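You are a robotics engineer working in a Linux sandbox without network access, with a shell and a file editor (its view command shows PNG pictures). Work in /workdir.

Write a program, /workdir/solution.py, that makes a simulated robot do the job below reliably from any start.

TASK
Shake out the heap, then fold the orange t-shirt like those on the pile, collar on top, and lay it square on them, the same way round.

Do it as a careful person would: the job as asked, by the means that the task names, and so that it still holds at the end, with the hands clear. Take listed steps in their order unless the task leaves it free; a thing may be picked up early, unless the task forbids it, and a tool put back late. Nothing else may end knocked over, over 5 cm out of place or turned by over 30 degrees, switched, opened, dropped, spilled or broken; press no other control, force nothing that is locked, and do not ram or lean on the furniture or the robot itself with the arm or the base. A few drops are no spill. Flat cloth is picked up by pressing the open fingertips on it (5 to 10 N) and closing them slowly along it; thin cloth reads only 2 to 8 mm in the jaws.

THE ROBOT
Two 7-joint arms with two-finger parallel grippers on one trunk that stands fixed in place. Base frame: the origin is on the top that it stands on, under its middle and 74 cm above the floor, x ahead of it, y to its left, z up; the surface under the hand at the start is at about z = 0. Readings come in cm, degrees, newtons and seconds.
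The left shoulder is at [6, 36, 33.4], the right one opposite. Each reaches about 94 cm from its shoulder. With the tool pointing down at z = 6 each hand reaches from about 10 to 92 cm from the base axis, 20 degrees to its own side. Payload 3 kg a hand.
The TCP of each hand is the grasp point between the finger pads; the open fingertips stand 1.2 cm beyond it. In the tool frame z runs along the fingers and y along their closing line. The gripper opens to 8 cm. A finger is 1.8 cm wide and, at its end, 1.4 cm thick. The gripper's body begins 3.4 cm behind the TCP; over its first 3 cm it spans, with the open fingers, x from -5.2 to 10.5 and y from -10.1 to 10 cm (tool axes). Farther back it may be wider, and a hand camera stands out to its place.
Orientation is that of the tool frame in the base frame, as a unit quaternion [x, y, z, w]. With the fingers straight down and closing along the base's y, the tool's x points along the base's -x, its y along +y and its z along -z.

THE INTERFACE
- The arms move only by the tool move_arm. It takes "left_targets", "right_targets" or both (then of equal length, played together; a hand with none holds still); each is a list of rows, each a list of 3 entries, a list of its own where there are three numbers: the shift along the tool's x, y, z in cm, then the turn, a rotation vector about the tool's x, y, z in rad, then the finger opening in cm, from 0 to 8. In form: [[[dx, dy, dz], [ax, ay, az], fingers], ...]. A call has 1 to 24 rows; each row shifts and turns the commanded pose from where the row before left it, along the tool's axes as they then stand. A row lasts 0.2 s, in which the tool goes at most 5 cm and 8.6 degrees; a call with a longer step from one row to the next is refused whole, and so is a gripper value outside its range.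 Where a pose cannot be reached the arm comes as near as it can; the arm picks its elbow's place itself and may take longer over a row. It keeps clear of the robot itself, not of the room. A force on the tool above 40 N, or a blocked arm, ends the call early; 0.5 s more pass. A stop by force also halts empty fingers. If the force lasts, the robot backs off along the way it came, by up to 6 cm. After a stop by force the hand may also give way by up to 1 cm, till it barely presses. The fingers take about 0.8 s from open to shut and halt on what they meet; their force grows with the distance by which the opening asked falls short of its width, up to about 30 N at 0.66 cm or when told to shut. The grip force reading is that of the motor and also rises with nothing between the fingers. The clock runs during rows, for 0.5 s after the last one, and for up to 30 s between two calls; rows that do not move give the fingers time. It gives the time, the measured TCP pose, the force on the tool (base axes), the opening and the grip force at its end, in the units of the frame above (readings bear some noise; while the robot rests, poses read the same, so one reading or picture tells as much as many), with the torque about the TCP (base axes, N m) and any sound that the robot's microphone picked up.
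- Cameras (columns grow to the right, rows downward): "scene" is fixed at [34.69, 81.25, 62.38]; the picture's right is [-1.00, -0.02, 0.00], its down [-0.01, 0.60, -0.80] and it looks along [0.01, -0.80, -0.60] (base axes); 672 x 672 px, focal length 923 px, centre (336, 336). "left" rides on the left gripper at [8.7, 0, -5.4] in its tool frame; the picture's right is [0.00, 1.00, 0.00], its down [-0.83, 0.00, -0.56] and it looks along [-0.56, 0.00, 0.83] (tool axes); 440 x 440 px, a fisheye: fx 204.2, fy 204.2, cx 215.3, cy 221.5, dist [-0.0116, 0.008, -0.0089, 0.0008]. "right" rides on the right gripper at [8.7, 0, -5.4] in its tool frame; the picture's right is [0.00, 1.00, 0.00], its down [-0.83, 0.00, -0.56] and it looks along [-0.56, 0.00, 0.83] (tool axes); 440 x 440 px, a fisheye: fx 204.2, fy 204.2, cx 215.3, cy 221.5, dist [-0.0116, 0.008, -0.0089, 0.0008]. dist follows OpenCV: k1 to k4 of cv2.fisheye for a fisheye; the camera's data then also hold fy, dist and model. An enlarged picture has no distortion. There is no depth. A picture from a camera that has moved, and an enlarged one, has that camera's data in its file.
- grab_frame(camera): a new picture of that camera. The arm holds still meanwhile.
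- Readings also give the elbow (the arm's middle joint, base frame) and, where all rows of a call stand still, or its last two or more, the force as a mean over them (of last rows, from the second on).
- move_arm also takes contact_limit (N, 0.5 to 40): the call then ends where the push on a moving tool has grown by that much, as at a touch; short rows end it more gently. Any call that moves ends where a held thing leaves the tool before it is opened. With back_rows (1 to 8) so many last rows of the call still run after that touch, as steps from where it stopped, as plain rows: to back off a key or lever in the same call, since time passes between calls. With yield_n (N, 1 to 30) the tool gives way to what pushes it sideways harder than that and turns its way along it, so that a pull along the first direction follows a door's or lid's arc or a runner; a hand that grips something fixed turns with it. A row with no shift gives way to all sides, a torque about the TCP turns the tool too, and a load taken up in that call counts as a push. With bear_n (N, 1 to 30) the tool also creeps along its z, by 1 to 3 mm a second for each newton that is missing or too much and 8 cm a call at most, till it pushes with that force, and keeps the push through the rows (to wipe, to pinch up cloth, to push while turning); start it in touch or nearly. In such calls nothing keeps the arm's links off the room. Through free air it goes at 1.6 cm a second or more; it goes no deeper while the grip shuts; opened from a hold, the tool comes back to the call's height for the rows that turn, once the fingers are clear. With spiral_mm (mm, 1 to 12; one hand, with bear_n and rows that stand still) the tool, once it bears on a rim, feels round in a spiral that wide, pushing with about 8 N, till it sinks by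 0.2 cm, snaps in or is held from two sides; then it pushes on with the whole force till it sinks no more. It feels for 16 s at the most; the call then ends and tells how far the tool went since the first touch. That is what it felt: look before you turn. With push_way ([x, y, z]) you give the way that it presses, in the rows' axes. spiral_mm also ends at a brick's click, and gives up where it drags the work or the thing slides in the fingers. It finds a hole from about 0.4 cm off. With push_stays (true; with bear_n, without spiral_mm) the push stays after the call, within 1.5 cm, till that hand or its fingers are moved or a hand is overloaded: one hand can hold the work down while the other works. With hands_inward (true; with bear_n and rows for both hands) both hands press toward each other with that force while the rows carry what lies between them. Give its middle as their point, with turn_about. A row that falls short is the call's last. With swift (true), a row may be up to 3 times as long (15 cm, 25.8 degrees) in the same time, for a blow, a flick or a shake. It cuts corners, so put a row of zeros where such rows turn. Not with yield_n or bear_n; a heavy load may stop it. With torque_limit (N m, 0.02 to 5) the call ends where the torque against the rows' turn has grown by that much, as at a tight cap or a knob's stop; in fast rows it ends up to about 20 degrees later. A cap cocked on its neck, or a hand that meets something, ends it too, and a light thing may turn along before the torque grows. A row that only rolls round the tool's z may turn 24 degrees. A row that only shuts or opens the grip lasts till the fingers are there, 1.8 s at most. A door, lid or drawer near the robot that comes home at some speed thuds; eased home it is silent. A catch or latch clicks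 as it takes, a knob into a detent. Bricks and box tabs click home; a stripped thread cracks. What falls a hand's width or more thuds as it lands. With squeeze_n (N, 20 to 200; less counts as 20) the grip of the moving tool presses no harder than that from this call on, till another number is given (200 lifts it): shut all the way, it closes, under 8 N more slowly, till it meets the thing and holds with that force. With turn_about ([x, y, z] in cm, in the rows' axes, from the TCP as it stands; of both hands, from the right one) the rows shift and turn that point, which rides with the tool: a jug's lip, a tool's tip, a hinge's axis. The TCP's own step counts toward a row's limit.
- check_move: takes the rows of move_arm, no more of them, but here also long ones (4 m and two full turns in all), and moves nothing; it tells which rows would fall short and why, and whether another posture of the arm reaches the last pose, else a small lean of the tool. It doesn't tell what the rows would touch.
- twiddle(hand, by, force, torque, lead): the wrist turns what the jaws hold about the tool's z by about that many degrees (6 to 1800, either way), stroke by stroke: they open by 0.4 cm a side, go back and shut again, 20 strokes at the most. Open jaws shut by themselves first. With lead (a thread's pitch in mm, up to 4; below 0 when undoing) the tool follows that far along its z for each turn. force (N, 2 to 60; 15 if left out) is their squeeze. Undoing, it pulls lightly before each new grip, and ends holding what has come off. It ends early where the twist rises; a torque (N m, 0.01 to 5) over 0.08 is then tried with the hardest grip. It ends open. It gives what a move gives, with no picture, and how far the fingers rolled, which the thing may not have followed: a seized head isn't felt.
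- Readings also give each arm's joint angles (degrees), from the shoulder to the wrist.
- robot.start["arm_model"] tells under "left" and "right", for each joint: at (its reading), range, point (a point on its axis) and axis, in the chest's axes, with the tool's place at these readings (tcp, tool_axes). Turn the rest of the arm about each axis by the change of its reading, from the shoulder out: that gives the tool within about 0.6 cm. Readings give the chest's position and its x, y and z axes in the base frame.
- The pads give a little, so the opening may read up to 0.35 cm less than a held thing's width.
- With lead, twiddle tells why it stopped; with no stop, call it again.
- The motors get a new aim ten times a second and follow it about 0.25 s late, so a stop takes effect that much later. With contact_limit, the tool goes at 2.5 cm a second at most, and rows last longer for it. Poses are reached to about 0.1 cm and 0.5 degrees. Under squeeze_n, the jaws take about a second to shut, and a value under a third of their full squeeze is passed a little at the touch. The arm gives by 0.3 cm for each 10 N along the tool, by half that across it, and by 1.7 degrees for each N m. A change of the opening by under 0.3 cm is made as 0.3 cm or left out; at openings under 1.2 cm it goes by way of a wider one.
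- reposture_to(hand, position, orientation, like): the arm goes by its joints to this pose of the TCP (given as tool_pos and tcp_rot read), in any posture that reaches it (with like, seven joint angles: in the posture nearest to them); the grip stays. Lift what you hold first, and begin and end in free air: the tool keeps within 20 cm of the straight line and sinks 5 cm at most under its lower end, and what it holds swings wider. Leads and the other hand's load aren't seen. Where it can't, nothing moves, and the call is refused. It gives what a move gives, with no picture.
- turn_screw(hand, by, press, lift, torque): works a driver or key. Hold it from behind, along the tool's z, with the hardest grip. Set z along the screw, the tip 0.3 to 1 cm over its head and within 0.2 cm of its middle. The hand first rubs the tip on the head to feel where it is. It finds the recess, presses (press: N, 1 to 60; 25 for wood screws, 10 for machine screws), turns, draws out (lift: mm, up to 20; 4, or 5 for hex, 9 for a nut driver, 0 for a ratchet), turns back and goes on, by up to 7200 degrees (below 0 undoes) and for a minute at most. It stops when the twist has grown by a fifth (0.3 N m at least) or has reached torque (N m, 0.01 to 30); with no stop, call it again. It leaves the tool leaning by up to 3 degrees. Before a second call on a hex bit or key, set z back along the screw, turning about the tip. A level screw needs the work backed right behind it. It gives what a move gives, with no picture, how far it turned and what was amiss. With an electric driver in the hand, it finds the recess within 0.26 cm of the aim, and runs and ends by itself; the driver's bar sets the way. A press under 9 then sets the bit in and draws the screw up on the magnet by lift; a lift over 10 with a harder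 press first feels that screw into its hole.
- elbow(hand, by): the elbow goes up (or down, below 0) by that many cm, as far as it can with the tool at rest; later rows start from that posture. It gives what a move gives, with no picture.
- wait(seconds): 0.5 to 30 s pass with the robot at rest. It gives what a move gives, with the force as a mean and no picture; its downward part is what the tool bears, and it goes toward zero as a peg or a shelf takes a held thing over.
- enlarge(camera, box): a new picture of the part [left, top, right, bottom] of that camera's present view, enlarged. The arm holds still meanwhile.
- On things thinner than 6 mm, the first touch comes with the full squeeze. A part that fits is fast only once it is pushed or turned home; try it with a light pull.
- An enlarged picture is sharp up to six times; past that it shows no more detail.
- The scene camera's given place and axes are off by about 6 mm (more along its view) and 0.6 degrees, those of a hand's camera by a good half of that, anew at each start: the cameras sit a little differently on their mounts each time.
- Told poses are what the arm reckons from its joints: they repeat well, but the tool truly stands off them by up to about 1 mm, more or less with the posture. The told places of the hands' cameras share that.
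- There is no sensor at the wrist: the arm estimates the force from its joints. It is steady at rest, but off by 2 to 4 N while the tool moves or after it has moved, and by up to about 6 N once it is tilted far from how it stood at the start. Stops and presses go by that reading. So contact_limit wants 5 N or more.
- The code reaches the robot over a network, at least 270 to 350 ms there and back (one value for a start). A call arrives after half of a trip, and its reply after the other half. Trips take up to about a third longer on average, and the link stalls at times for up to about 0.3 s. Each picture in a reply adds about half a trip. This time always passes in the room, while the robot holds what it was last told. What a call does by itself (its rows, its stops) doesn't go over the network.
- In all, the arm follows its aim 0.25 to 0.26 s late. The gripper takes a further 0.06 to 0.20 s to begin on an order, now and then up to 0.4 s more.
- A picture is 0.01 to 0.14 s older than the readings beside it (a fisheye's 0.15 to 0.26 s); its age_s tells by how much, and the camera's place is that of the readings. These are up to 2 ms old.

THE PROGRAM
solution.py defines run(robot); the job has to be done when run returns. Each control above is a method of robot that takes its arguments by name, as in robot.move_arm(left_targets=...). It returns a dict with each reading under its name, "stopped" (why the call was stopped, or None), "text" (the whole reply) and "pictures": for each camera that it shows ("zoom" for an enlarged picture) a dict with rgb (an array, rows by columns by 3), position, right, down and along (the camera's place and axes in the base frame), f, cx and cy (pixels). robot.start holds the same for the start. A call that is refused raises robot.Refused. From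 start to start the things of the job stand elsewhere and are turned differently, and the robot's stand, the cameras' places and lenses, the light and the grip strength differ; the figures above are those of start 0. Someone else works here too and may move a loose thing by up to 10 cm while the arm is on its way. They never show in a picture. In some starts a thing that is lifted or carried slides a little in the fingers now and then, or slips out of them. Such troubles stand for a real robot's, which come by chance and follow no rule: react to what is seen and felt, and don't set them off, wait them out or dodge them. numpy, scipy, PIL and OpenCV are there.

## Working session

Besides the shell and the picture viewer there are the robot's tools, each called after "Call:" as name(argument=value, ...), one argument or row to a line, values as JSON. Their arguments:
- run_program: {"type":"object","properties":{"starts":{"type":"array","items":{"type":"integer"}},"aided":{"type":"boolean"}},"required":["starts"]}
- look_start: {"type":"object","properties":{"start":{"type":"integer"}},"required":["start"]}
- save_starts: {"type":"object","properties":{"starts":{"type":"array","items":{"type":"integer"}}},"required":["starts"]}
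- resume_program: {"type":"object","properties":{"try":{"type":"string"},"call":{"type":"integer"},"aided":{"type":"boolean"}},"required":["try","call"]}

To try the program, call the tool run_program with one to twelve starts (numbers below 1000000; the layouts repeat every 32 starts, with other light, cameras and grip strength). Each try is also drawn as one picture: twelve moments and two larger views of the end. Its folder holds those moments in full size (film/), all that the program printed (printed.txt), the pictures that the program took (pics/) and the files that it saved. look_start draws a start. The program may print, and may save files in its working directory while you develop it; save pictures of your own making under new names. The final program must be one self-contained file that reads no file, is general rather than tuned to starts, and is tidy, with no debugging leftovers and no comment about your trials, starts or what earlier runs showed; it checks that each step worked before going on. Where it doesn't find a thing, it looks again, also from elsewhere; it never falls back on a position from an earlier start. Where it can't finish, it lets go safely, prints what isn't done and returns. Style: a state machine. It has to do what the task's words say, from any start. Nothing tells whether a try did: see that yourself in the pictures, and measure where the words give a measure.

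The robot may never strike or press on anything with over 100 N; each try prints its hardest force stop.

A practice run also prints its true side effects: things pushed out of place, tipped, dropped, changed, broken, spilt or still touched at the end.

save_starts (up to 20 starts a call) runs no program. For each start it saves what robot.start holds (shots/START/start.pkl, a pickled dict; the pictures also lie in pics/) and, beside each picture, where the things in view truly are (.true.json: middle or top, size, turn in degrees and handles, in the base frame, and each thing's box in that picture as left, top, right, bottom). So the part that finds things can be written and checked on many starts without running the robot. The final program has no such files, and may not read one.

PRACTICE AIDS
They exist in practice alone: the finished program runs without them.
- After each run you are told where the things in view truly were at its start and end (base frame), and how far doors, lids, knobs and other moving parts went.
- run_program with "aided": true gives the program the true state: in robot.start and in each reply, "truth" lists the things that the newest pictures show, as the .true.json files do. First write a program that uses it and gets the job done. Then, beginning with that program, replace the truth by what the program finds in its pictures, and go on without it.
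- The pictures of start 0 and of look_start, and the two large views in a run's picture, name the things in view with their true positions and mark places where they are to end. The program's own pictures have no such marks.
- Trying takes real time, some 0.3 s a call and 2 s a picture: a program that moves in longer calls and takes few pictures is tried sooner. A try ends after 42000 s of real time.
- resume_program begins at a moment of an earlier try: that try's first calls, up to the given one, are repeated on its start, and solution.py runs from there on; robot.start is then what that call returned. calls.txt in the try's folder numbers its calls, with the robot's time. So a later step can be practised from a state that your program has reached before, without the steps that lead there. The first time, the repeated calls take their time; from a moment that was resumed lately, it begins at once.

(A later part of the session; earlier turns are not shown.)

Call:
run_program(
  starts=[320,323,327,329,330,331,334,336,338,342,349,350],
  aided=true,
)

```text
start 320: the program ran to its end; ended at 279 s after 124 calls; force stops 1, the hardest at 50 N; side effects: none; picture: runs/023_start320/film.png
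truly, at the start (base frame, cm): orange t-shirt middle [42.1, 31.9, 3.2], its own corners (two of the hem, then the upper outer ends) [[34.2, 28.2, 0.2], [40.9, 31.9, 0.1], [49.0, 23.3, 0.1], [34.6, 37.5, 0.1]], the middle of its top edge [51.4, 31.3, 0.2], 21% lying open
truly, at the end (base frame, cm): orange t-shirt middle [30.6, -37.1, 5.6], its own corners (two of the hem, then the upper outer ends) [[34.8, -34.5, 7.4], [36.1, -40.0, 5.4], [31.5, -36.2, 4.6], [32.7, -34.0, 5.3]], the middle of its top edge [45.0, -36.2, 4.3], 25% lying open; folded teal t-shirt middle [34.3, -35.8, 3.1], turned -80.0 degrees; folded white t-shirt middle [34.3, -34.8, 1.0], turned -83.0 degrees
stack: a hand did not get to its place
inspect_packet: the pile is nowhere to be seen
inspect_packet: the pile is nowhere to be seen
inspect_packet: the pile is nowhere to be seen
inspect_packet: the pile is nowhere to be seen
survey@0 inspect@5 hang@8 inspect@15 shake_open@19 inspect@26 fold_across@29 inspect_sides@38 draw_sleeves@42 inspect_sides@48 fold_side@51 inspect_sides@57 fold_side@60 inspect_sides@65 inspect_packet@68 stack@73 recover@79 inspect_packet@81 recover@94 inspect_packet@94 recover@104 inspect_packet@104 recover@114 inspect_packet@114 recover@124 t 278.5 real 4219

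start 323: the program ran to its end; ended at 316 s after 116 calls; force stops 0; side effects: none; picture: runs/023_start323/film.png
truly, at the start (base frame, cm): orange t-shirt middle [50.8, 26.2, 3.2], its own corners (two of the hem, then the upper outer ends) [[42.8, 22.7, 0.2], [49.6, 26.2, 0.1], [57.5, 17.5, 0.1], [43.5, 32.1, 0.1]], the middle of its top edge [60.1, 25.4, 0.2], 21% lying open
truly, at the end (base frame, cm): orange t-shirt middle [54.0, 2.0, 1.1], its own corners (two of the hem, then the upper outer ends) [[59.2, 20.0, 1.0], [48.2, 10.3, 2.1], [61.6, -20.7, 0.2], [36.4, 13.9, 0.3]], the middle of its top edge [44.7, -10.0, 0.7], 52% lying open; folded teal t-shirt middle [52.4, -36.4, 3.1], turned -103.0 degrees; folded white t-shirt middle [52.3, -36.3, 1.0], turned -105.0 degrees
survey@0 inspect@5 hang@8 inspect@15 shake_open@19 inspect@26 fold_across@29 inspect_sides@38 draw_sleeves@41 inspect_sides@47 fold_side@50 inspect_sides@56 fold_side@59 inspect_sides@65 inspect_packet@68 stack@73 check@79 hang@83 inspect@91 shake_open@94 inspect@101 shake_open@106 inspect@113 shake_open@116 t 315.0 real 5308

start 327: the program ran to its end; ended at 223 s after 78 calls; force stops 0; side effects: none; picture: runs/023_start327/film.png
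truly, at the start (base frame, cm): orange t-shirt middle [44.9, 46.2, 3.2], its own corners (two of the hem, then the upper outer ends) [[36.1, 45.4, 0.2], [43.7, 46.6, 0.1], [48.4, 35.8, 0.1], [39.8, 54.0, 0.1]], the middle of its top edge [53.4, 42.5, 0.2], 21% lying open
truly, at the end (base frame, cm): orange t-shirt middle [36.4, 1.7, 1.1], its own corners (two of the hem, then the upper outer ends) [[35.4, 21.4, 0.6], [41.8, -9.7, 0.6], [44.3, -11.2, 2.8], [36.5, 14.7, 1.2]], the middle of its top edge [32.6, -2.4, 0.2], 39% lying open; folded teal t-shirt middle [42.3, -34.1, 3.1], turned -104.0 degrees; folded white t-shirt middle [42.2, -33.9, 1.0], turned -106.0 degrees
shake_open: a pinch came up empty
survey@0 inspect@5 hang@8 inspect@15 shake_open@20 inspect@27 fold_across@30 inspect_sides@39 shake_open@42 inspect@50 shake_open@56 recover@59 inspect@61 fold_across@65 inspect_sides@74 shake_open@78 t 221.8 real 3630

start 329: the program ran to its end; ended at 352 s after 131 calls; force stops 1, the hardest at 57 N; side effects: none; picture: runs/023_start329/film.png
truly, at the start (base frame, cm): orange t-shirt middle [30.5, 31.9, 3.2], its own corners (two of the hem, then the upper outer ends) [[22.9, 27.6, 0.2], [29.3, 31.8, 0.1], [38.0, 23.9, 0.1], [22.6, 37.0, 0.1]], the middle of its top edge [39.8, 32.0, 0.2], 21% lying open
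truly, at the end (base frame, cm): orange t-shirt middle [40.9, 0.0, 1.4], its own corners (two of the hem, then the upper outer ends) [[42.8, 22.0, 0.2], [35.9, 11.0, 0.2], [42.8, -14.7, 0.3], [35.9, 7.3, 0.5]], the middle of its top edge [47.0, -15.6, 0.2], 33% lying open; folded teal t-shirt middle [30.9, -42.1, 3.1], turned -70.0 degrees; folded white t-shirt middle [30.6, -41.6, 1.0], turned -72.0 degrees
shake_open: a pinch came up empty
survey@0 inspect@5 hang@8 inspect@16 shake_open@19 inspect@26 fold_across@29 inspect_sides@39 draw_sleeves@43 inspect_sides@49 fold_side@52 inspect_sides@58 fold_side@61 inspect_sides@66 fold_side@69 inspect_sides@74 fold_side@77 inspect_sides@83 inspect_packet@86 stack@91 check@97 hang@101 inspect@109 shake_open@113 inspect@120 shake_open@123 recover@126 inspect@128 shake_open@131 t 351.2 real 5826

start 330: the program ran to its end; ended at 394 s after 137 calls; force stops 1, the hardest at 49 N; side effects: none; picture: runs/023_start330/film.png
truly, at the start (base frame, cm): orange t-shirt middle [31.2, 38.5, 3.2], its own corners (two of the hem, then the upper outer ends) [[22.8, 35.8, 0.2], [29.9, 38.6, 0.1], [37.0, 29.2, 0.1], [24.5, 45.0, 0.1]], the middle of its top edge [40.3, 36.8, 0.2], 20% lying open
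truly, at the end (base frame, cm): orange t-shirt middle [29.2, -2.0, 0.9], its own corners (two of the hem, then the upper outer ends) [[25.5, 14.1, 1.1], [26.2, -13.8, 2.3], [23.8, -17.1, 0.8], [18.9, 10.7, 2.0]], the middle of its top edge [15.8, -5.3, 0.6], 50% lying open; folded teal t-shirt middle [33.1, -36.6, 3.1], turned -71.0 degrees; folded white t-shirt middle [32.9, -36.0, 1.0], turned -74.0 degrees; yellow peg middle [25.5, -55.5, 0.8], turned -10.0 degrees
stack: a hand did not get to its place
survey@0 inspect@5 hang@8 inspect@15 shake_open@19 inspect@26 fold_across@29 inspect_sides@39 fold_side@44 inspect_sides@49 fold_side@52 inspect_sides@58 fold_side@61 inspect_sides@66 fold_side@69 inspect_sides@74 fold_side@77 inspect_sides@82 inspect_packet@85 stack@90 recover@95 inspect_packet@99 hang@105 inspect@114 shake_open@118 inspect@125 fold_across@128 inspect_sides@137 t 393.4 real 6190

start 331: the program ran to its end; ended at 353 s after 127 calls; force stops 0; side effects: none; picture: runs/023_start331/film.png
truly, at the start (base frame, cm): orange t-shirt middle [30.1, 30.4, 3.2], its own corners (two of the hem, then the upper outer ends) [[21.6, 32.3, 0.2], [29.1, 31.1, 0.1], [30.3, 19.4, 0.1], [27.7, 39.4, 0.1]], the middle of its top edge [37.1, 24.3, 0.2], 21% lying open
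truly, at the end (base frame, cm): orange t-shirt middle [36.1, -2.0, 1.6], its own corners (two of the hem, then the upper outer ends) [[25.0, 10.9, 0.2], [38.3, 22.3, 0.2], [24.1, -1.5, 0.2], [36.8, -15.8, 0.1]], the middle of its top edge [38.9, -16.3, 3.1], 42% lying open; folded teal t-shirt middle [28.7, -42.2, 3.1], turned -117.0 degrees; folded white t-shirt middle [28.5, -41.3, 1.0], turned -120.0 degrees
survey@0 inspect@6 hang@9 inspect@17 shake_open@20 inspect@27 fold_across@30 inspect_sides@39 draw_sleeves@44 inspect_sides@50 fold_side@54 inspect_sides@60 fold_side@63 inspect_sides@69 fold_side@72 inspect_sides@77 fold_side@80 inspect_sides@86 inspect_packet@91 stack@96 check@102 hang@107 inspect@116 shake_open@120 inspect@127 t 353.0 real 6005

start 334: the program ran to its end; ended at 370 s after 130 calls; force stops 0; side effects: none; picture: runs/023_start334/film.png
truly, at the start (base frame, cm): orange t-shirt middle [52.2, 40.0, 3.2], its own corners (two of the hem, then the upper outer ends) [[43.6, 38.2, 0.2], [51.0, 40.2, 0.1], [57.0, 30.1, 0.1], [46.3, 47.2, 0.1]], the middle of its top edge [61.1, 37.3, 0.2], 21% lying open; folded teal t-shirt middle [41.0, -29.4, 3.1], turned -122.0 degrees; folded white t-shirt middle [40.9, -28.6, 1.0], turned -124.0 degrees
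truly, at the end (base frame, cm): orange t-shirt middle [36.6, 12.0, 1.0], its own corners (two of the hem, then the upper outer ends) [[30.5, 1.1, 1.2], [29.0, 22.3, 2.0], [35.7, 17.3, 0.1], [31.9, -6.3, 0.8]], the middle of its top edge [27.8, 10.8, 0.2], 42% lying open; folded teal t-shirt middle [41.0, -29.4, 3.1], turned -122.0 degrees; folded white t-shirt middle [40.9, -28.6, 1.0], turned -124.0 degrees; leaflet middle [62.4, -1.5, -22.2], turned -90.0 degrees
survey@0 inspect@6 hang@9 inspect@16 shake_open@20 inspect@27 fold_across@30 inspect_sides@39 fold_side@43 inspect_sides@49 fold_side@52 inspect_sides@57 inspect_packet@60 stack@65 check@71 hang@75 inspect@84 shake_open@88 inspect@95 shake_open@100 inspect@107 fold_across@110 inspect_sides@120 draw_sleeves@124 inspect_sides@130 t 370.1 real 6116

start 336: the program ran to its end; ended at 332 s after 112 calls; force stops 1, the hardest at 52 N; side effects: none; picture: runs/023_start336/film.png
truly, at the start (base frame, cm): orange t-shirt middle [40.3, 46.8, 3.2], its own corners (two of the hem, then the upper outer ends) [[31.6, 46.8, 0.2], [39.2, 47.3, 0.1], [43.0, 36.2, 0.1], [36.0, 55.1, 0.1]], the middle of its top edge [48.5, 42.4, 0.2], 21% lying open; folded teal t-shirt middle [49.1, -26.1, 3.1], turned -105.0 degrees; folded white t-shirt middle [48.9, -25.8, 1.0], turned -108.0 degrees
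truly, at the end (base frame, cm): orange t-shirt middle [54.3, -0.6, 1.8], its own corners (two of the hem, then the upper outer ends) [[60.6, 21.7, 0.6], [42.0, 7.6, 0.8], [60.6, -14.8, 1.1], [60.3, -12.8, 1.3]], the middle of its top edge [45.1, -9.7, 1.1], 35% lying open; folded teal t-shirt middle [49.1, -26.1, 3.1], turned -105.0 degrees; folded white t-shirt middle [48.9, -25.8, 1.0], turned -108.0 degrees; yellow peg middle [35.5, -45.5, 0.8], turned -10.0 degrees; flowerpot middle [48.0, -49.5, 4.5], turned -180.0 degrees
survey@0 inspect@5 hang@8 inspect@15 shake_open@18 inspect@25 fold_across@28 inspect_sides@37 draw_sleeves@41 inspect_sides@47 fold_side@50 inspect_sides@55 fold_side@58 inspect_sides@63 inspect_packet@66 stack@71 check@77 hang@80 inspect@88 shake_open@91 inspect@98 shake_open@101 inspect@109 shake_open@112 t 330.9 real 5798

start 338: the program ran to its end; ended at 280 s after 111 calls; force stops 0; side effects: none; picture: runs/023_start338/film.png
truly, at the start (base frame, cm): orange t-shirt middle [35.4, 44.5, 3.2], its own corners (two of the hem, then the upper outer ends) [[26.7, 45.1, 0.2], [34.4, 45.1, 0.1], [37.4, 33.7, 0.1], [31.6, 53.1, 0.1]], the middle of its top edge [43.3, 39.5, 0.2], 21% lying open
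truly, at the end (base frame, cm): orange t-shirt middle [26.8, 6.2, 2.0], its own corners (two of the hem, then the upper outer ends) [[22.5, 5.6, 2.8], [21.4, 1.2, 2.3], [26.4, 2.5, 4.8], [22.0, 7.5, 3.9]], the middle of its top edge [14.7, 10.3, 0.3], 24% lying open; folded teal t-shirt middle [32.9, -31.0, 3.1], turned -81.0 degrees; folded white t-shirt middle [32.9, -30.1, 1.0], turned -84.0 degrees
stack: stopped in row 1 (left hand): the arm was blocked (forearm on the other arm); the commanded pose is now the measured one
stack: stopped in row 2 (right hand): the arm was blocked; the commanded pose is now the measured one
survey@0 inspect@6 hang@9 inspect@16 shake_open@19 inspect@26 shake_open@29 inspect@37 fold_across@40 inspect_sides@50 draw_sleeves@54 inspect_sides@60 fold_side@63 inspect_sides@69 fold_side@72 inspect_sides@78 inspect_packet@81 stack@86 recover@90 inspect_packet@93 stack@98 recover@102 inspect_packet@105 stack@111 t 278.6 real 4662

start 342: the program ran to its end; ended at 237 s after 79 calls; force stops 0; side effects: none; picture: runs/023_start342/film.png
truly, at the start (base frame, cm): orange t-shirt middle [47.1, 34.4, 3.2], its own corners (two of the hem, then the upper outer ends) [[39.9, 29.4, 0.2], [45.9, 34.1, 0.1], [55.3, 27.1, 0.1], [38.8, 38.7, 0.1]], the middle of its top edge [56.3, 35.3, 0.2], 21% lying open
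truly, at the end (base frame, cm): orange t-shirt middle [54.3, -39.3, 5.3], its own corners (two of the hem, then the upper outer ends) [[59.1, -39.8, 4.3], [62.0, -42.6, 5.0], [57.3, -42.1, 4.3], [56.9, -28.5, 1.9]], the middle of its top edge [66.7, -41.8, 4.3], 32% lying open; folded teal t-shirt middle [55.6, -39.2, 3.1], turned -83.0 degrees; folded white t-shirt middle [55.6, -38.5, 1.0], turned -86.0 degrees; flowerpot middle [53.0, -64.5, 4.5], turned 180.0 degrees; yellow peg middle [40.5, -60.5, 0.8], turned -10.0 degrees; pink peg middle [41.0, -67.5, 0.8], turned 10.0 degrees
survey@0 inspect@5 hang@8 inspect@15 shake_open@19 inspect@26 fold_across@29 inspect_sides@38 fold_side@42 inspect_sides@48 fold_side@51 inspect_sides@56 inspect_packet@59 stack@64 check@70 stack@73 check@79 t 236.4 real 4747

start 349: the program ran to its end; ended at 399 s after 146 calls; force stops 0; side effects: none; picture: runs/023_start349/film.png
truly, at the start (base frame, cm): orange t-shirt middle [28.1, 33.0, 3.2], its own corners (two of the hem, then the upper outer ends) [[19.4, 32.9, 0.2], [27.0, 33.5, 0.1], [30.9, 22.4, 0.1], [23.7, 41.3, 0.1]], the middle of its top edge [36.4, 28.7, 0.2], 21% lying open
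truly, at the end (base frame, cm): orange t-shirt middle [38.1, -1.7, 1.5], its own corners (two of the hem, then the upper outer ends) [[38.5, 20.6, 0.6], [27.2, 8.0, 0.2], [38.6, -15.8, 0.4], [41.3, 7.8, 2.9]], the middle of its top edge [43.9, -16.8, 1.1], 41% lying open; folded teal t-shirt middle [33.2, -42.5, 3.1], turned -99.0 degrees; folded white t-shirt middle [33.0, -42.7, 1.0], turned -102.0 degrees
fold_across: a pinch came up empty
survey@0 inspect@5 hang@8 inspect@16 shake_open@19 inspect@26 fold_across@29 recover@32 inspect@34 fold_across@37 inspect_sides@47 draw_sleeves@52 inspect_sides@58 fold_side@61 inspect_sides@67 fold_side@71 inspect_sides@76 fold_side@79 inspect_sides@85 fold_side@88 inspect_sides@93 fold_side@96 inspect_sides@101 inspect_packet@105 stack@113 check@119 hang@125 inspect@135 shake_open@139 inspect@146 t 398.4 real 6145

start 350: the program ran to its end; ended at 326 s after 122 calls; force stops 2, the hardest at 54 N; side effects: none; picture: runs/023_start350/film.png
truly, at the start (base frame, cm): orange t-shirt middle [35.7, 43.6, 3.2], its own corners (two of the hem, then the upper outer ends) [[27.0, 42.3, 0.2], [34.5, 43.9, 0.1], [39.8, 33.4, 0.1], [30.2, 51.2, 0.1]], the middle of its top edge [44.4, 40.3, 0.2], 20% lying open
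truly, at the end (base frame, cm): orange t-shirt middle [29.8, -26.9, 5.3], its own corners (two of the hem, then the upper outer ends) [[32.5, -26.8, 5.2], [29.0, -29.7, 4.3], [27.9, -38.9, 0.5], [34.2, -26.0, 4.3]], the middle of its top edge [43.2, -27.4, 0.7], 32% lying open; folded teal t-shirt middle [30.2, -25.6, 3.1], turned -113.0 degrees; folded white t-shirt middle [30.0, -24.7, 1.0], turned -115.0 degrees; flowerpot middle [33.0, -54.5, 4.5], turned 180.0 degrees; yellow peg middle [20.5, -50.5, 0.8], turned -10.0 degrees; pink peg middle [21.0, -57.5, 0.8], turned 10.0 degrees
hang: stopped in row 4 (left hand): the force on the tool passed its limit at 49 N (the readings are from after the stop); the commanded pose is now the measured one
survey@0 inspect@6 hang@9 inspect@16 shake_open@19 inspect@26 fold_across@29 inspect_sides@39 draw_sleeves@43 inspect_sides@49 fold_side@52 inspect_sides@57 fold_side@60 inspect_sides@66 fold_side@69 inspect_sides@74 fold_side@77 inspect_sides@82 fold_side@86 inspect_sides@91 fold_side@94 inspect_sides@99 inspect_packet@102 stack@107 check@113 hang@117 recover@120 check@122 t 325.5 real 5483
```

```bash
cd /workdir; python3 tools/rows.py 023 320 323 327 329 330 331 s=4.6 per=8 box=10,58,-27,30 grid=0 tags=inspect_sides,inspect_packet z=1.0
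```

```text
(1320, 2096, 3)
```

View /workdir/viz/a.png

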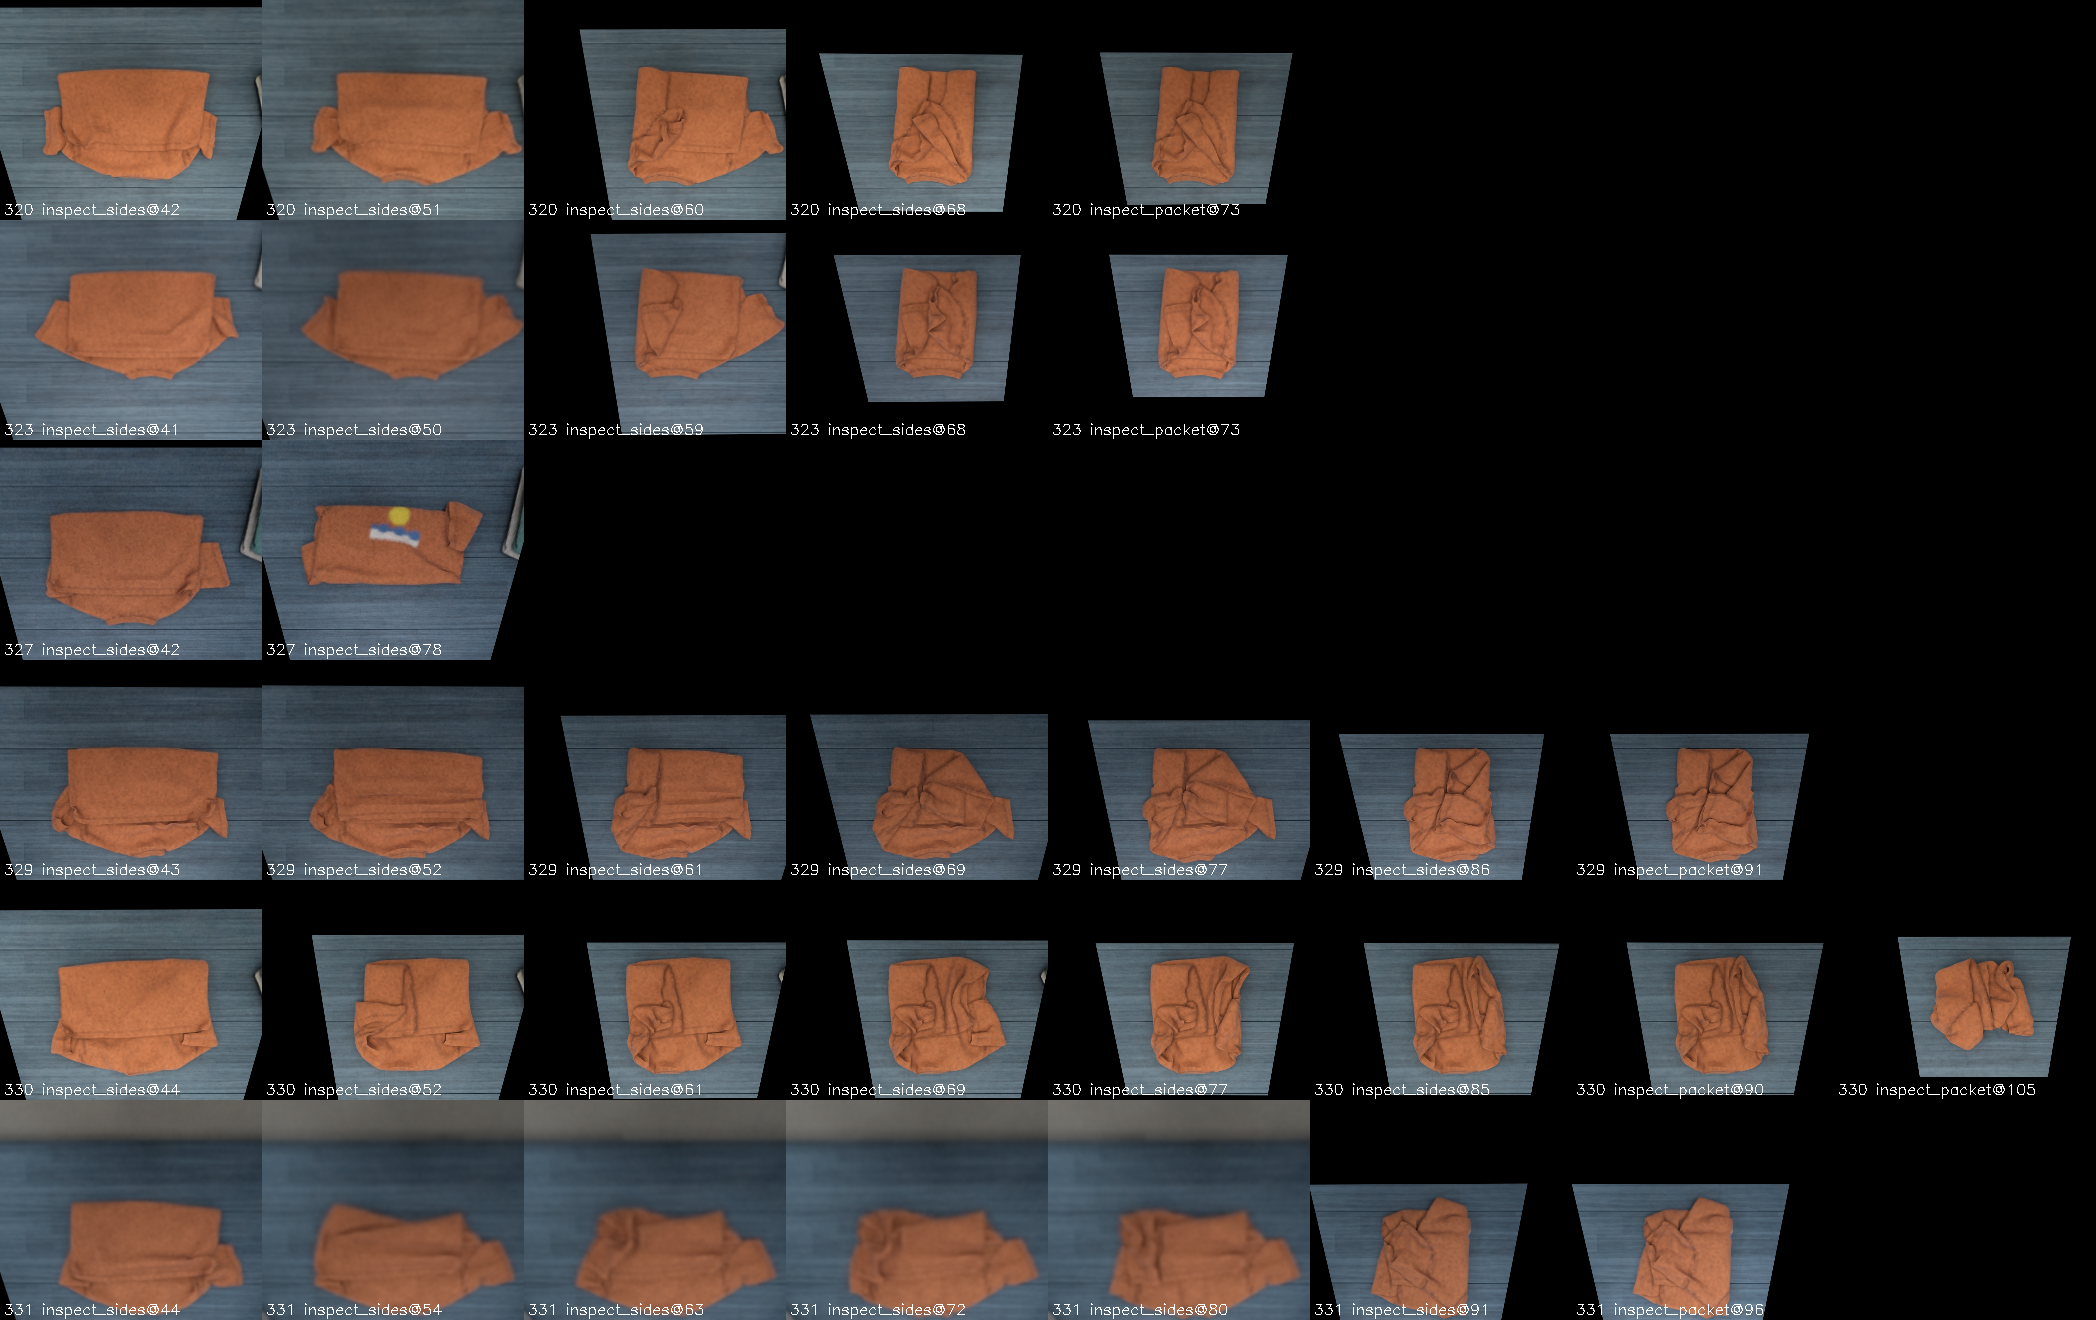

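```bash
cd /workdir; python3 tools/rows.py 023 334 336 338 342 349 350 s=4.6 per=8 box=8,56,-22,38 grid=0 tags=inspect_sides,inspect_packet z=1.0; cp viz/a.png viz/b.png; python3 tools/final.py 023 s=14 per=5 all=1; cp viz/a.png viz/c.png
```

```text
(1320, 2208, 3)
(896, 2100, 3)
```

View /workdir/viz/b.png

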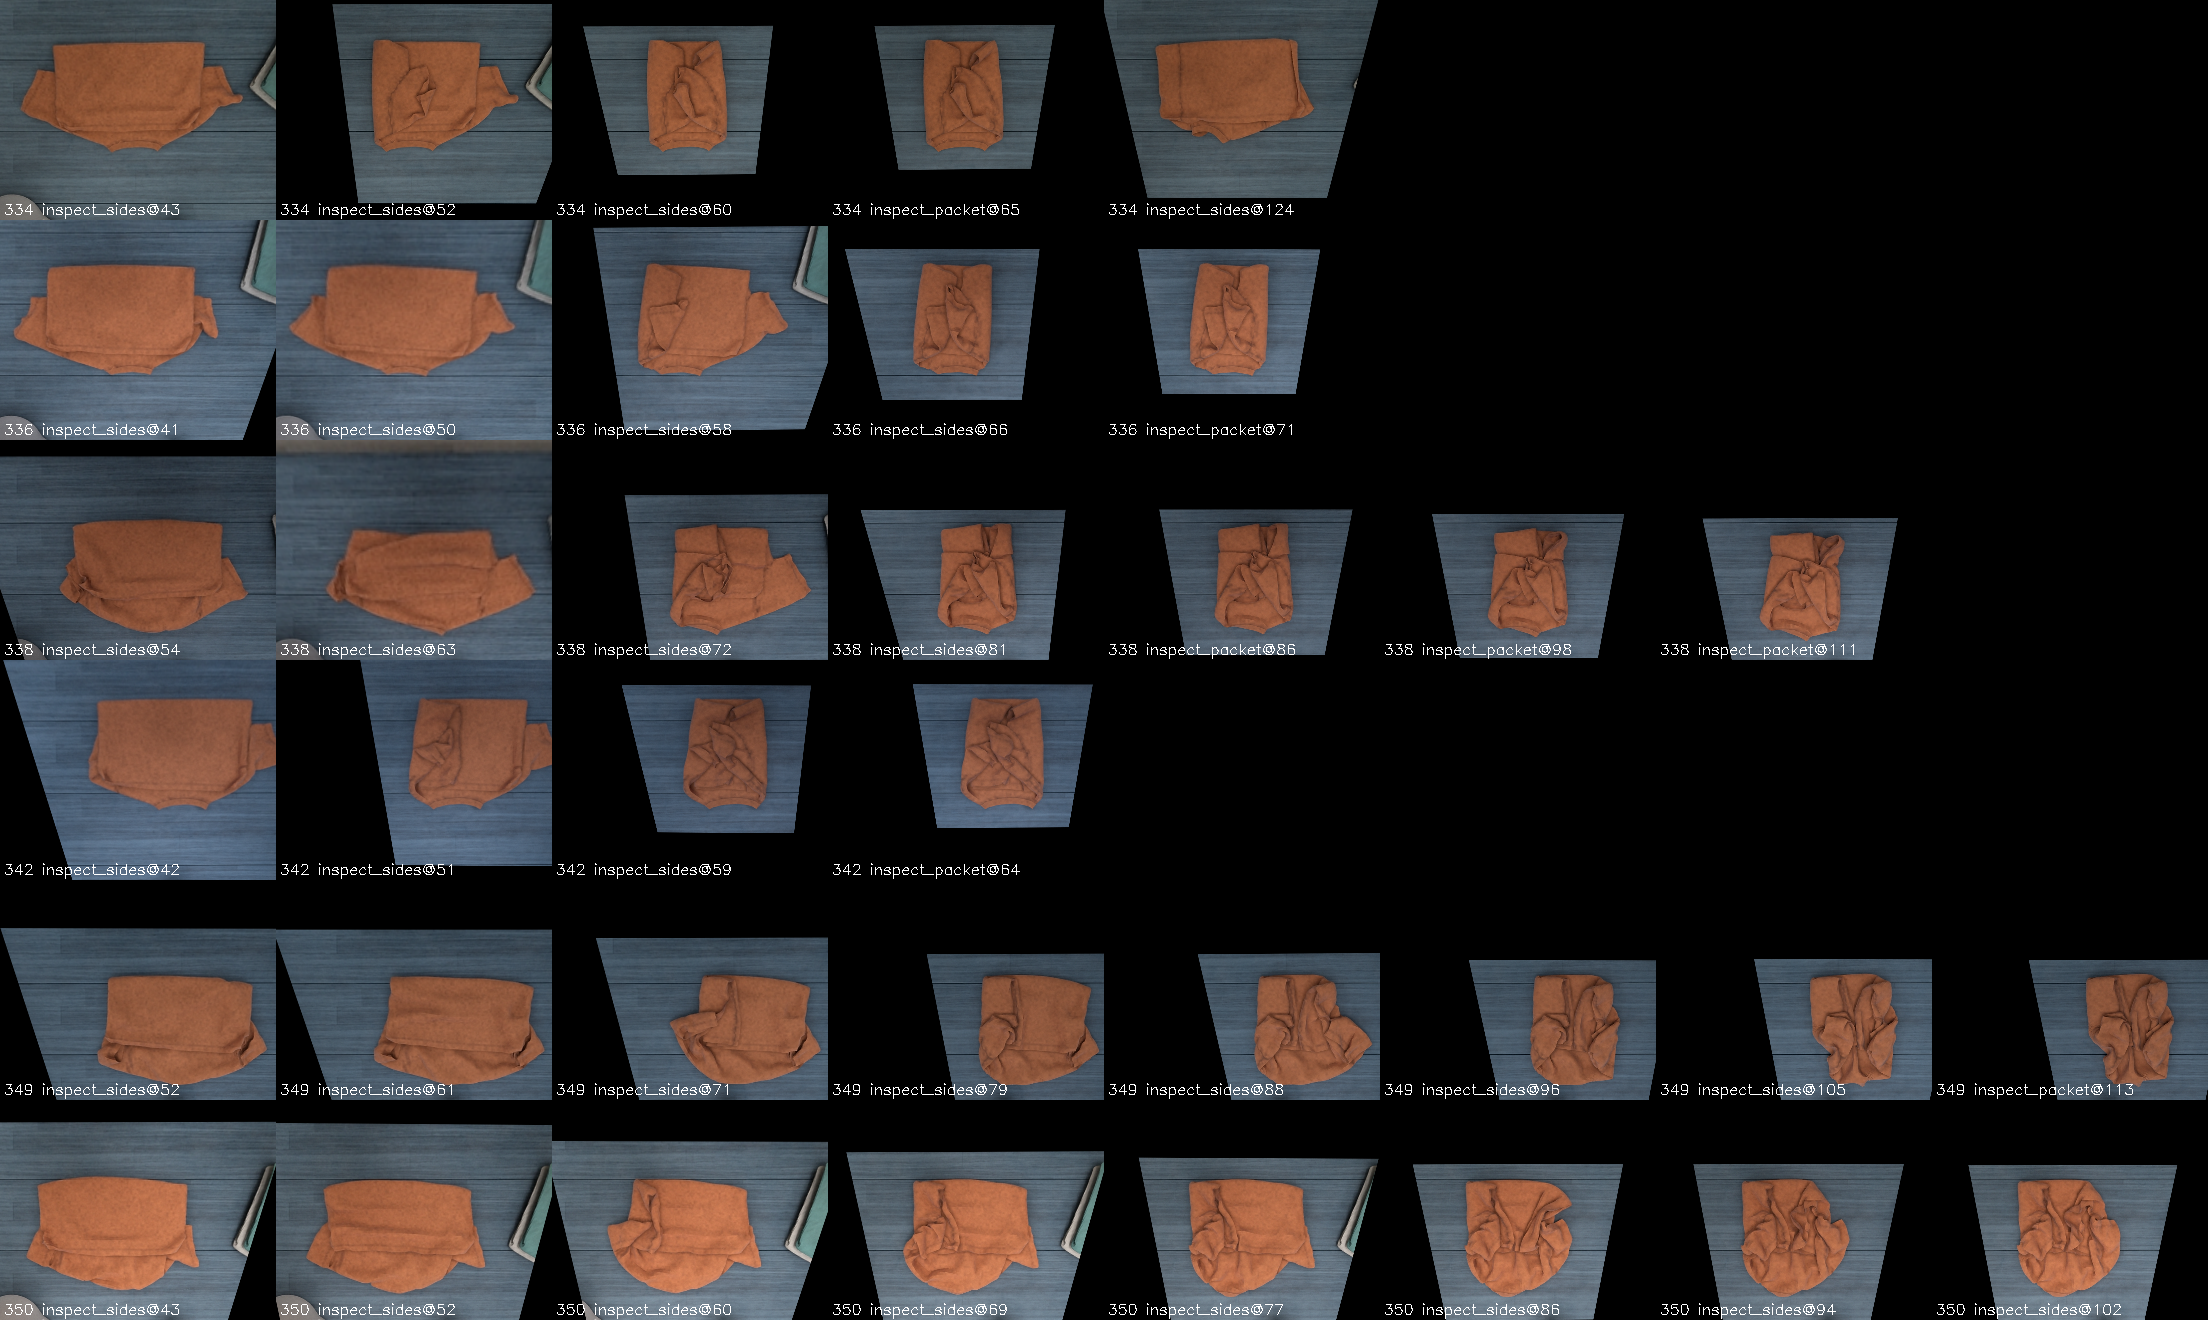

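View /workdir/viz/c.png

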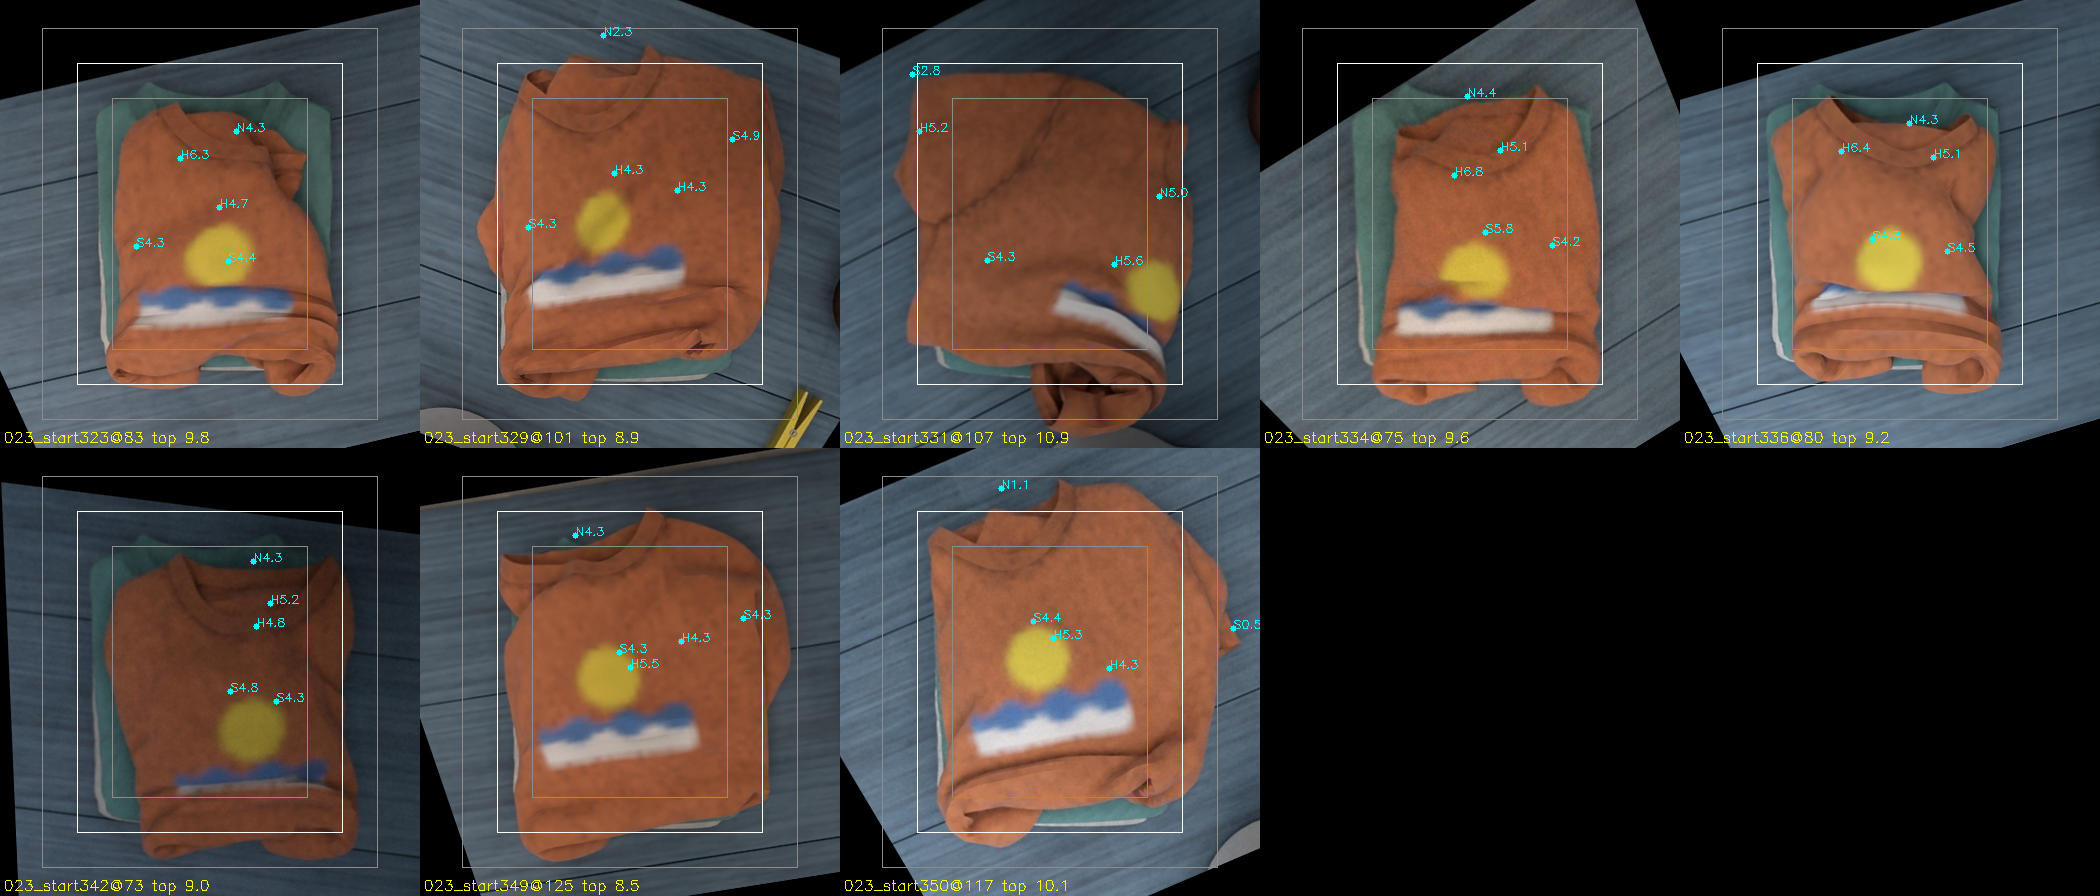

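```bash
cd /workdir
for s in 320 323 334 336 342; do echo == $s; grep -E "variant|open|spread|packet P|packet B|excess|cuffs|^== (stack|check|fold_side|draw)" runs/023_start$s/notes.txt | cut -c1-170 | head -42 | tail -36; done; python3 tools/final.py 017 018 019 020 021_start54 s=14 per=5
```

```text
== 320
   open 0.39 top 4.1
   open 0.5 top 4.2
   spread Spread(top=([19.4,  0.9]), down=([1., 0.]), length=(23.10), misfit=0.0)
   open 0.5 top 4.2
   spread Spread(top=([18.9, -0.7]), down=([ 1., -0.]), length=24.13, misfit=0.34)
   cuffs [array([14.6, 21.2]), array([14.1, 15.9])] over [array([10.5, 21.4]), array([11. , 16.1])]
   open 0.5 top 3.6
== draw_sleeves call 42 t 111.4 real 1721
   open 0.5 top 3.6
   spread Spread(top=([18.2, -1.8]), down=([ 1., -0.]), length=23.96, misfit=0.26)
   cuffs [array([14.7, 20.2]), array([14.6, 21.3])] over [array([ 9.6, 21.3]), array([ 8.7, 24. ])]
   open 0.55 top 3.0
== fold_side call 51 t 131.4 real 2182
   open 0.55 top 3.0
   spread Spread(top=([18. , -1.3]), down=([ 1. , -0.1]), length=24.50, misfit=0.17)
   cuffs [array([14.9,  8.2]), array([14.5, 21.7])] over [array([], dtype=float64), array([ 9.6, 24.1])]
   open 0.43 top 5.3
== fold_side call 60 t 154.9 real 2505
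   open 0.43 top 5.3
   spread Spread(top=([18.1, -1.5]), down=([ 1. , -0.1]), length=24.51, misfit=0.44)
   cuffs [array([14.9,  8.4]), array([14.9,  8.3])] over [array([], dtype=float64), array([], dtype=float64)]
   open 0.28 top 4.6
   packet Box(centre=([30.4, -2.2]), forward=([-1. ,  0.1]), length=(24.49), width=(16.73))
   excess 0.6 off [ 3.7 33.9] turn 164.0 pile 21.8 17.9
   open 0.28 top 4.6
== stack call 73 t 188.5 real 3060
   open 0.28 top 4.6
   open 0.28 top 4.6
   excess 0.6 off [ 3.7 33.9] turn 164.0 pile 21.8 17.9
   open 0.25 top 8.8
   open 0.25 top 8.8
   excess 0.6 off [ 3.7 33.9] turn 164.0 pile 21.8 17.9
   open 0.25 top 8.8
   open 0.25 top 8.8
   excess 0.6 off [ 3.7 33.9] turn 164.0 pile 21.8 17.9
   open 0.25 top 8.8
== 323
   open 0.39 top 4.3
   open 0.7 top 2.7
   spread Spread(top=([23.5,  0.5]), down=([1., 0.]), length=(22.29), misfit=0.0)
   open 0.7 top 2.7
   spread Spread(top=([23.5, -2.3]), down=([1., 0.]), length=23.51, misfit=0.45)
   cuffs [array([16.3, 20.8]), array([16.5, 17.6])] over [array([ 9.6, 24.6]), array([ 9.9, 19.2])]
   open 0.54 top 3.5
== draw_sleeves call 41 t 105.6 real 1684
   open 0.54 top 3.5
   spread Spread(top=([23.5, -2.7]), down=([ 1. , -0.1]), length=23.15, misfit=0.38)
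   cuffs [array([16.3, 20. ]), array([16.3, 20.6])] over [array([ 9.6, 24.5]), array([13. , 23.3])]
   open 0.57 top 3.2
== fold_side call 50 t 124.0 real 2113
   open 0.57 top 3.2
   spread Spread(top=([23.7, -2.2]), down=([ 1. , -0.1]), length=23.21, misfit=0.23)
   cuffs [array([16.9,  8.3]), array([16.4, 20.6])] over [array([], dtype=float64), array([13. , 23.4])]
   open 0.4 top 5.5
== fold_side call 59 t 146.9 real 2456
   open 0.4 top 5.5
   spread Spread(top=([23.8, -2.5]), down=([ 1., -0.]), length=23.02, misfit=0.31)
   cuffs [array([16.7,  8.2]), array([16.9,  8.2])] over [array([], dtype=float64), array([], dtype=float64)]
   open 0.26 top 5.6
   packet Box(centre=([35.2, -2.7]), forward=([-1. ,  0.1]), length=(22.99), width=(16.44))
   excess 0.6 off [-23.5  30.3] turn 187.5 pile 21.0 17.1
   open 0.26 top 5.6
== stack call 73 t 174.2 real 2744
   open 0.26 top 5.6
== check call 79 t 200.4 real 3549
   packet Box(centre=([ 51.2, -36.5]), forward=([ 1. , -0.1]), length=(19.64), width=(14.21))
   excess 1.7 off [-1.4  0.2] turn 4.6 pile 21.0 17.1
   open 0.2 top 9.8
   open 0.2 top 9.8
   open 0.39 top 5.2
== shake_open call 94 t 242.9 real 4123
   open 0.39 top 5.2
   open 0.47 top 4.3
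== 334
   open 0.28 top 5.5
   open 0.52 top 3.3
   spread Spread(top=([23.5, 10.5]), down=([1., 0.]), length=(22.41), misfit=0.0)
   open 0.52 top 3.3
   spread Spread(top=([23.3,  8.8]), down=([1., 0.]), length=23.54, misfit=0.15)
   cuffs [array([14.5, 22.4]), array([14.6, 20.5])] over [array([10.3, 24.6]), array([11. , 23.6])]
   open 0.55 top 3.1
== fold_side call 43 t 118.2 real 1921
   open 0.55 top 3.1
   spread Spread(top=([23.4,  9.1]), down=([1., 0.]), length=23.57, misfit=0.13)
   cuffs [array([14.9,  8. ]), array([14.6, 20.6])] over [array([], dtype=float64), array([11.1, 23.6])]
   open 0.38 top 4.4
== fold_side call 52 t 141.8 real 2220
   open 0.38 top 4.4
   spread Spread(top=([23.4,  9. ]), down=([1., 0.]), length=23.55, misfit=0.14)
   cuffs [array([14.9,  8.2]), array([15. ,  8.5])] over [array([], dtype=float64), array([], dtype=float64)]
   open 0.26 top 5.9
   packet Box(centre=([35.2,  8.7]), forward=([-1., -0.]), length=(23.56), width=(16.54))
   excess 0.6 off [-23.9  30.6] turn -147.5 pile 21.3 17.4
   open 0.26 top 5.9
== stack call 65 t 165.8 real 2572
   open 0.26 top 5.9
== check call 71 t 190.9 real 3351
   packet Box(centre=([ 39. , -30.1]), forward=([ 0.8, -0.5]), length=(21.73), width=(14.49))
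   excess 1.1 off [-1.3 -1.2] turn -3.1 pile 21.3 17.4
   open 0.22 top 9.6
   open 0.22 top 9.6
   open 0.41 top 4.7
== shake_open call 88 t 234.6 real 4034
   open 0.41 top 4.7
   open 0.51 top 4.4
== shake_open call 100 t 268.6 real 4608
   open 0.51 top 4.4
   open 0.71 top 4.4
   spread Spread(top=([23.5, 10.3]), down=([1., 0.]), length=(22.61), misfit=0.0)
   open 0.71 top 4.4
== 336
   open 0.4 top 4.0
   open 0.7 top 4.4
   spread Spread(top=([23.2, 12.2]), down=([1., 0.]), length=(22.08), misfit=0.0)
   open 0.7 top 4.4
   spread Spread(top=([22.4, 10.5]), down=([ 1., -0.]), length=23.87, misfit=0.43)
   cuffs [array([16.4, 21. ]), array([16.4, 18.1])] over [array([ 9. , 24.6]), array([ 9.9, 19.7])]
   open 0.53 top 3.3
== draw_sleeves call 41 t 119.6 real 2035
   open 0.53 top 3.3
   spread Spread(top=([22.3, 10.5]), down=([ 1., -0.]), length=23.66, misfit=0.40)
   cuffs [array([16. , 20.4]), array([16.2, 20.6])] over [array([ 9.1, 25. ]), array([11.7, 23.5])]
   open 0.55 top 2.5
== fold_side call 50 t 139.5 real 2391
   open 0.55 top 2.5
   spread Spread(top=([22.4, 11.1]), down=([ 1. , -0.1]), length=23.75, misfit=0.49)
   cuffs [array([16.7,  8.1]), array([16.3, 20.7])] over [array([], dtype=float64), array([11.9, 23.5])]
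   open 0.39 top 5.0
== fold_side call 58 t 161.2 real 2686
   open 0.39 top 5.0
   spread Spread(top=([22.5, 11. ]), down=([ 1., -0.]), length=23.62, misfit=0.49)
   cuffs [array([16.5,  8. ]), array([16.7,  7.8])] over [array([], dtype=float64), array([], dtype=float64)]
   open 0.25 top 4.9
   packet Box(centre=([34.4, 10.8]), forward=([-1. ,  0.1]), length=(23.42), width=(15.94))
   excess 0.7 off [-23.3  32.2] turn 190.0 pile 20.9 17.0
   open 0.25 top 4.9
== stack call 71 t 186.6 real 3025
   open 0.25 top 4.9
== check call 77 t 216.3 real 4081
   packet Box(centre=([ 48.4, -25.7]), forward=([ 1. , -0.2]), length=(19.83), width=(13.81))
   excess 1.5 off [-1.1  0. ] turn 0.6 pile 20.9 17.0
   open 0.2 top 9.2
   open 0.2 top 9.2
   open 0.39 top 4.6
== shake_open call 91 t 262.8 real 4902
   open 0.39 top 4.6
   open 0.39 top 3.9
== 342
variant 0.5 14.5 99 0.0
   open 0.21 top 10.6
   open 0.21 top 10.6
   open 0.21 top 10.6
   open 0.31 top 5.0
== shake_open call 19 t 40.6 real 569
   open 0.31 top 5.0
   open 0.53 top 3.3
   spread Spread(top=([23.5,  0. ]), down=([1., 0.]), length=(22.35), misfit=0.0)
   open 0.53 top 3.3
   spread Spread(top=([23.8, -1.3]), down=([1., 0.]), length=23.85, misfit=0.15)
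   cuffs [array([14.8, 18.7]), array([14.4, 21.4])] over [array([ 8.9, 20.1]), array([11.1, 23. ])]
   open 0.53 top 3.4
== fold_side call 42 t 112.9 real 1690
   open 0.53 top 3.4
   spread Spread(top=([24., -1.]), down=([1., 0.]), length=23.56, misfit=0.16)
   cuffs [array([15.,  9.]), array([14.5, 21.5])] over [array([], dtype=float64), array([10.9, 23.2])]
   open 0.41 top 5.1
== fold_side call 51 t 145.2 real 2449
   open 0.41 top 5.1
   spread Spread(top=([24. , -1.1]), down=([1., 0.]), length=23.48, misfit=0.15)
   cuffs [array([15. ,  9.1]), array([14.9,  7.4])] over [array([], dtype=float64), array([], dtype=float64)]
   open 0.26 top 5.9
   packet Box(centre=([35.7, -0.1]), forward=([-1.,  0.]), length=(23.64), width=(16.74))
   excess 0.5 off [-13.1  42.1] turn 168.8 pile 21.5 17.5
   open 0.26 top 5.9
== stack call 64 t 170.3 real 2803
   open 0.26 top 5.9
== check call 70 t 200.8 real 3811
   packet Box(centre=([ 53.4, -41.3]), forward=([1. , 0.2]), length=(21.01), width=(16.07))
   excess 1.2 off [-1.7 -1.3] turn 4.4 pile 21.5 17.5
   open 0.24 top 9.0
== stack call 73 t 206.2 real 3830
   open 0.24 top 9.0
== check call 79 t 236.4 real 4747
(448, 2100, 3)
```

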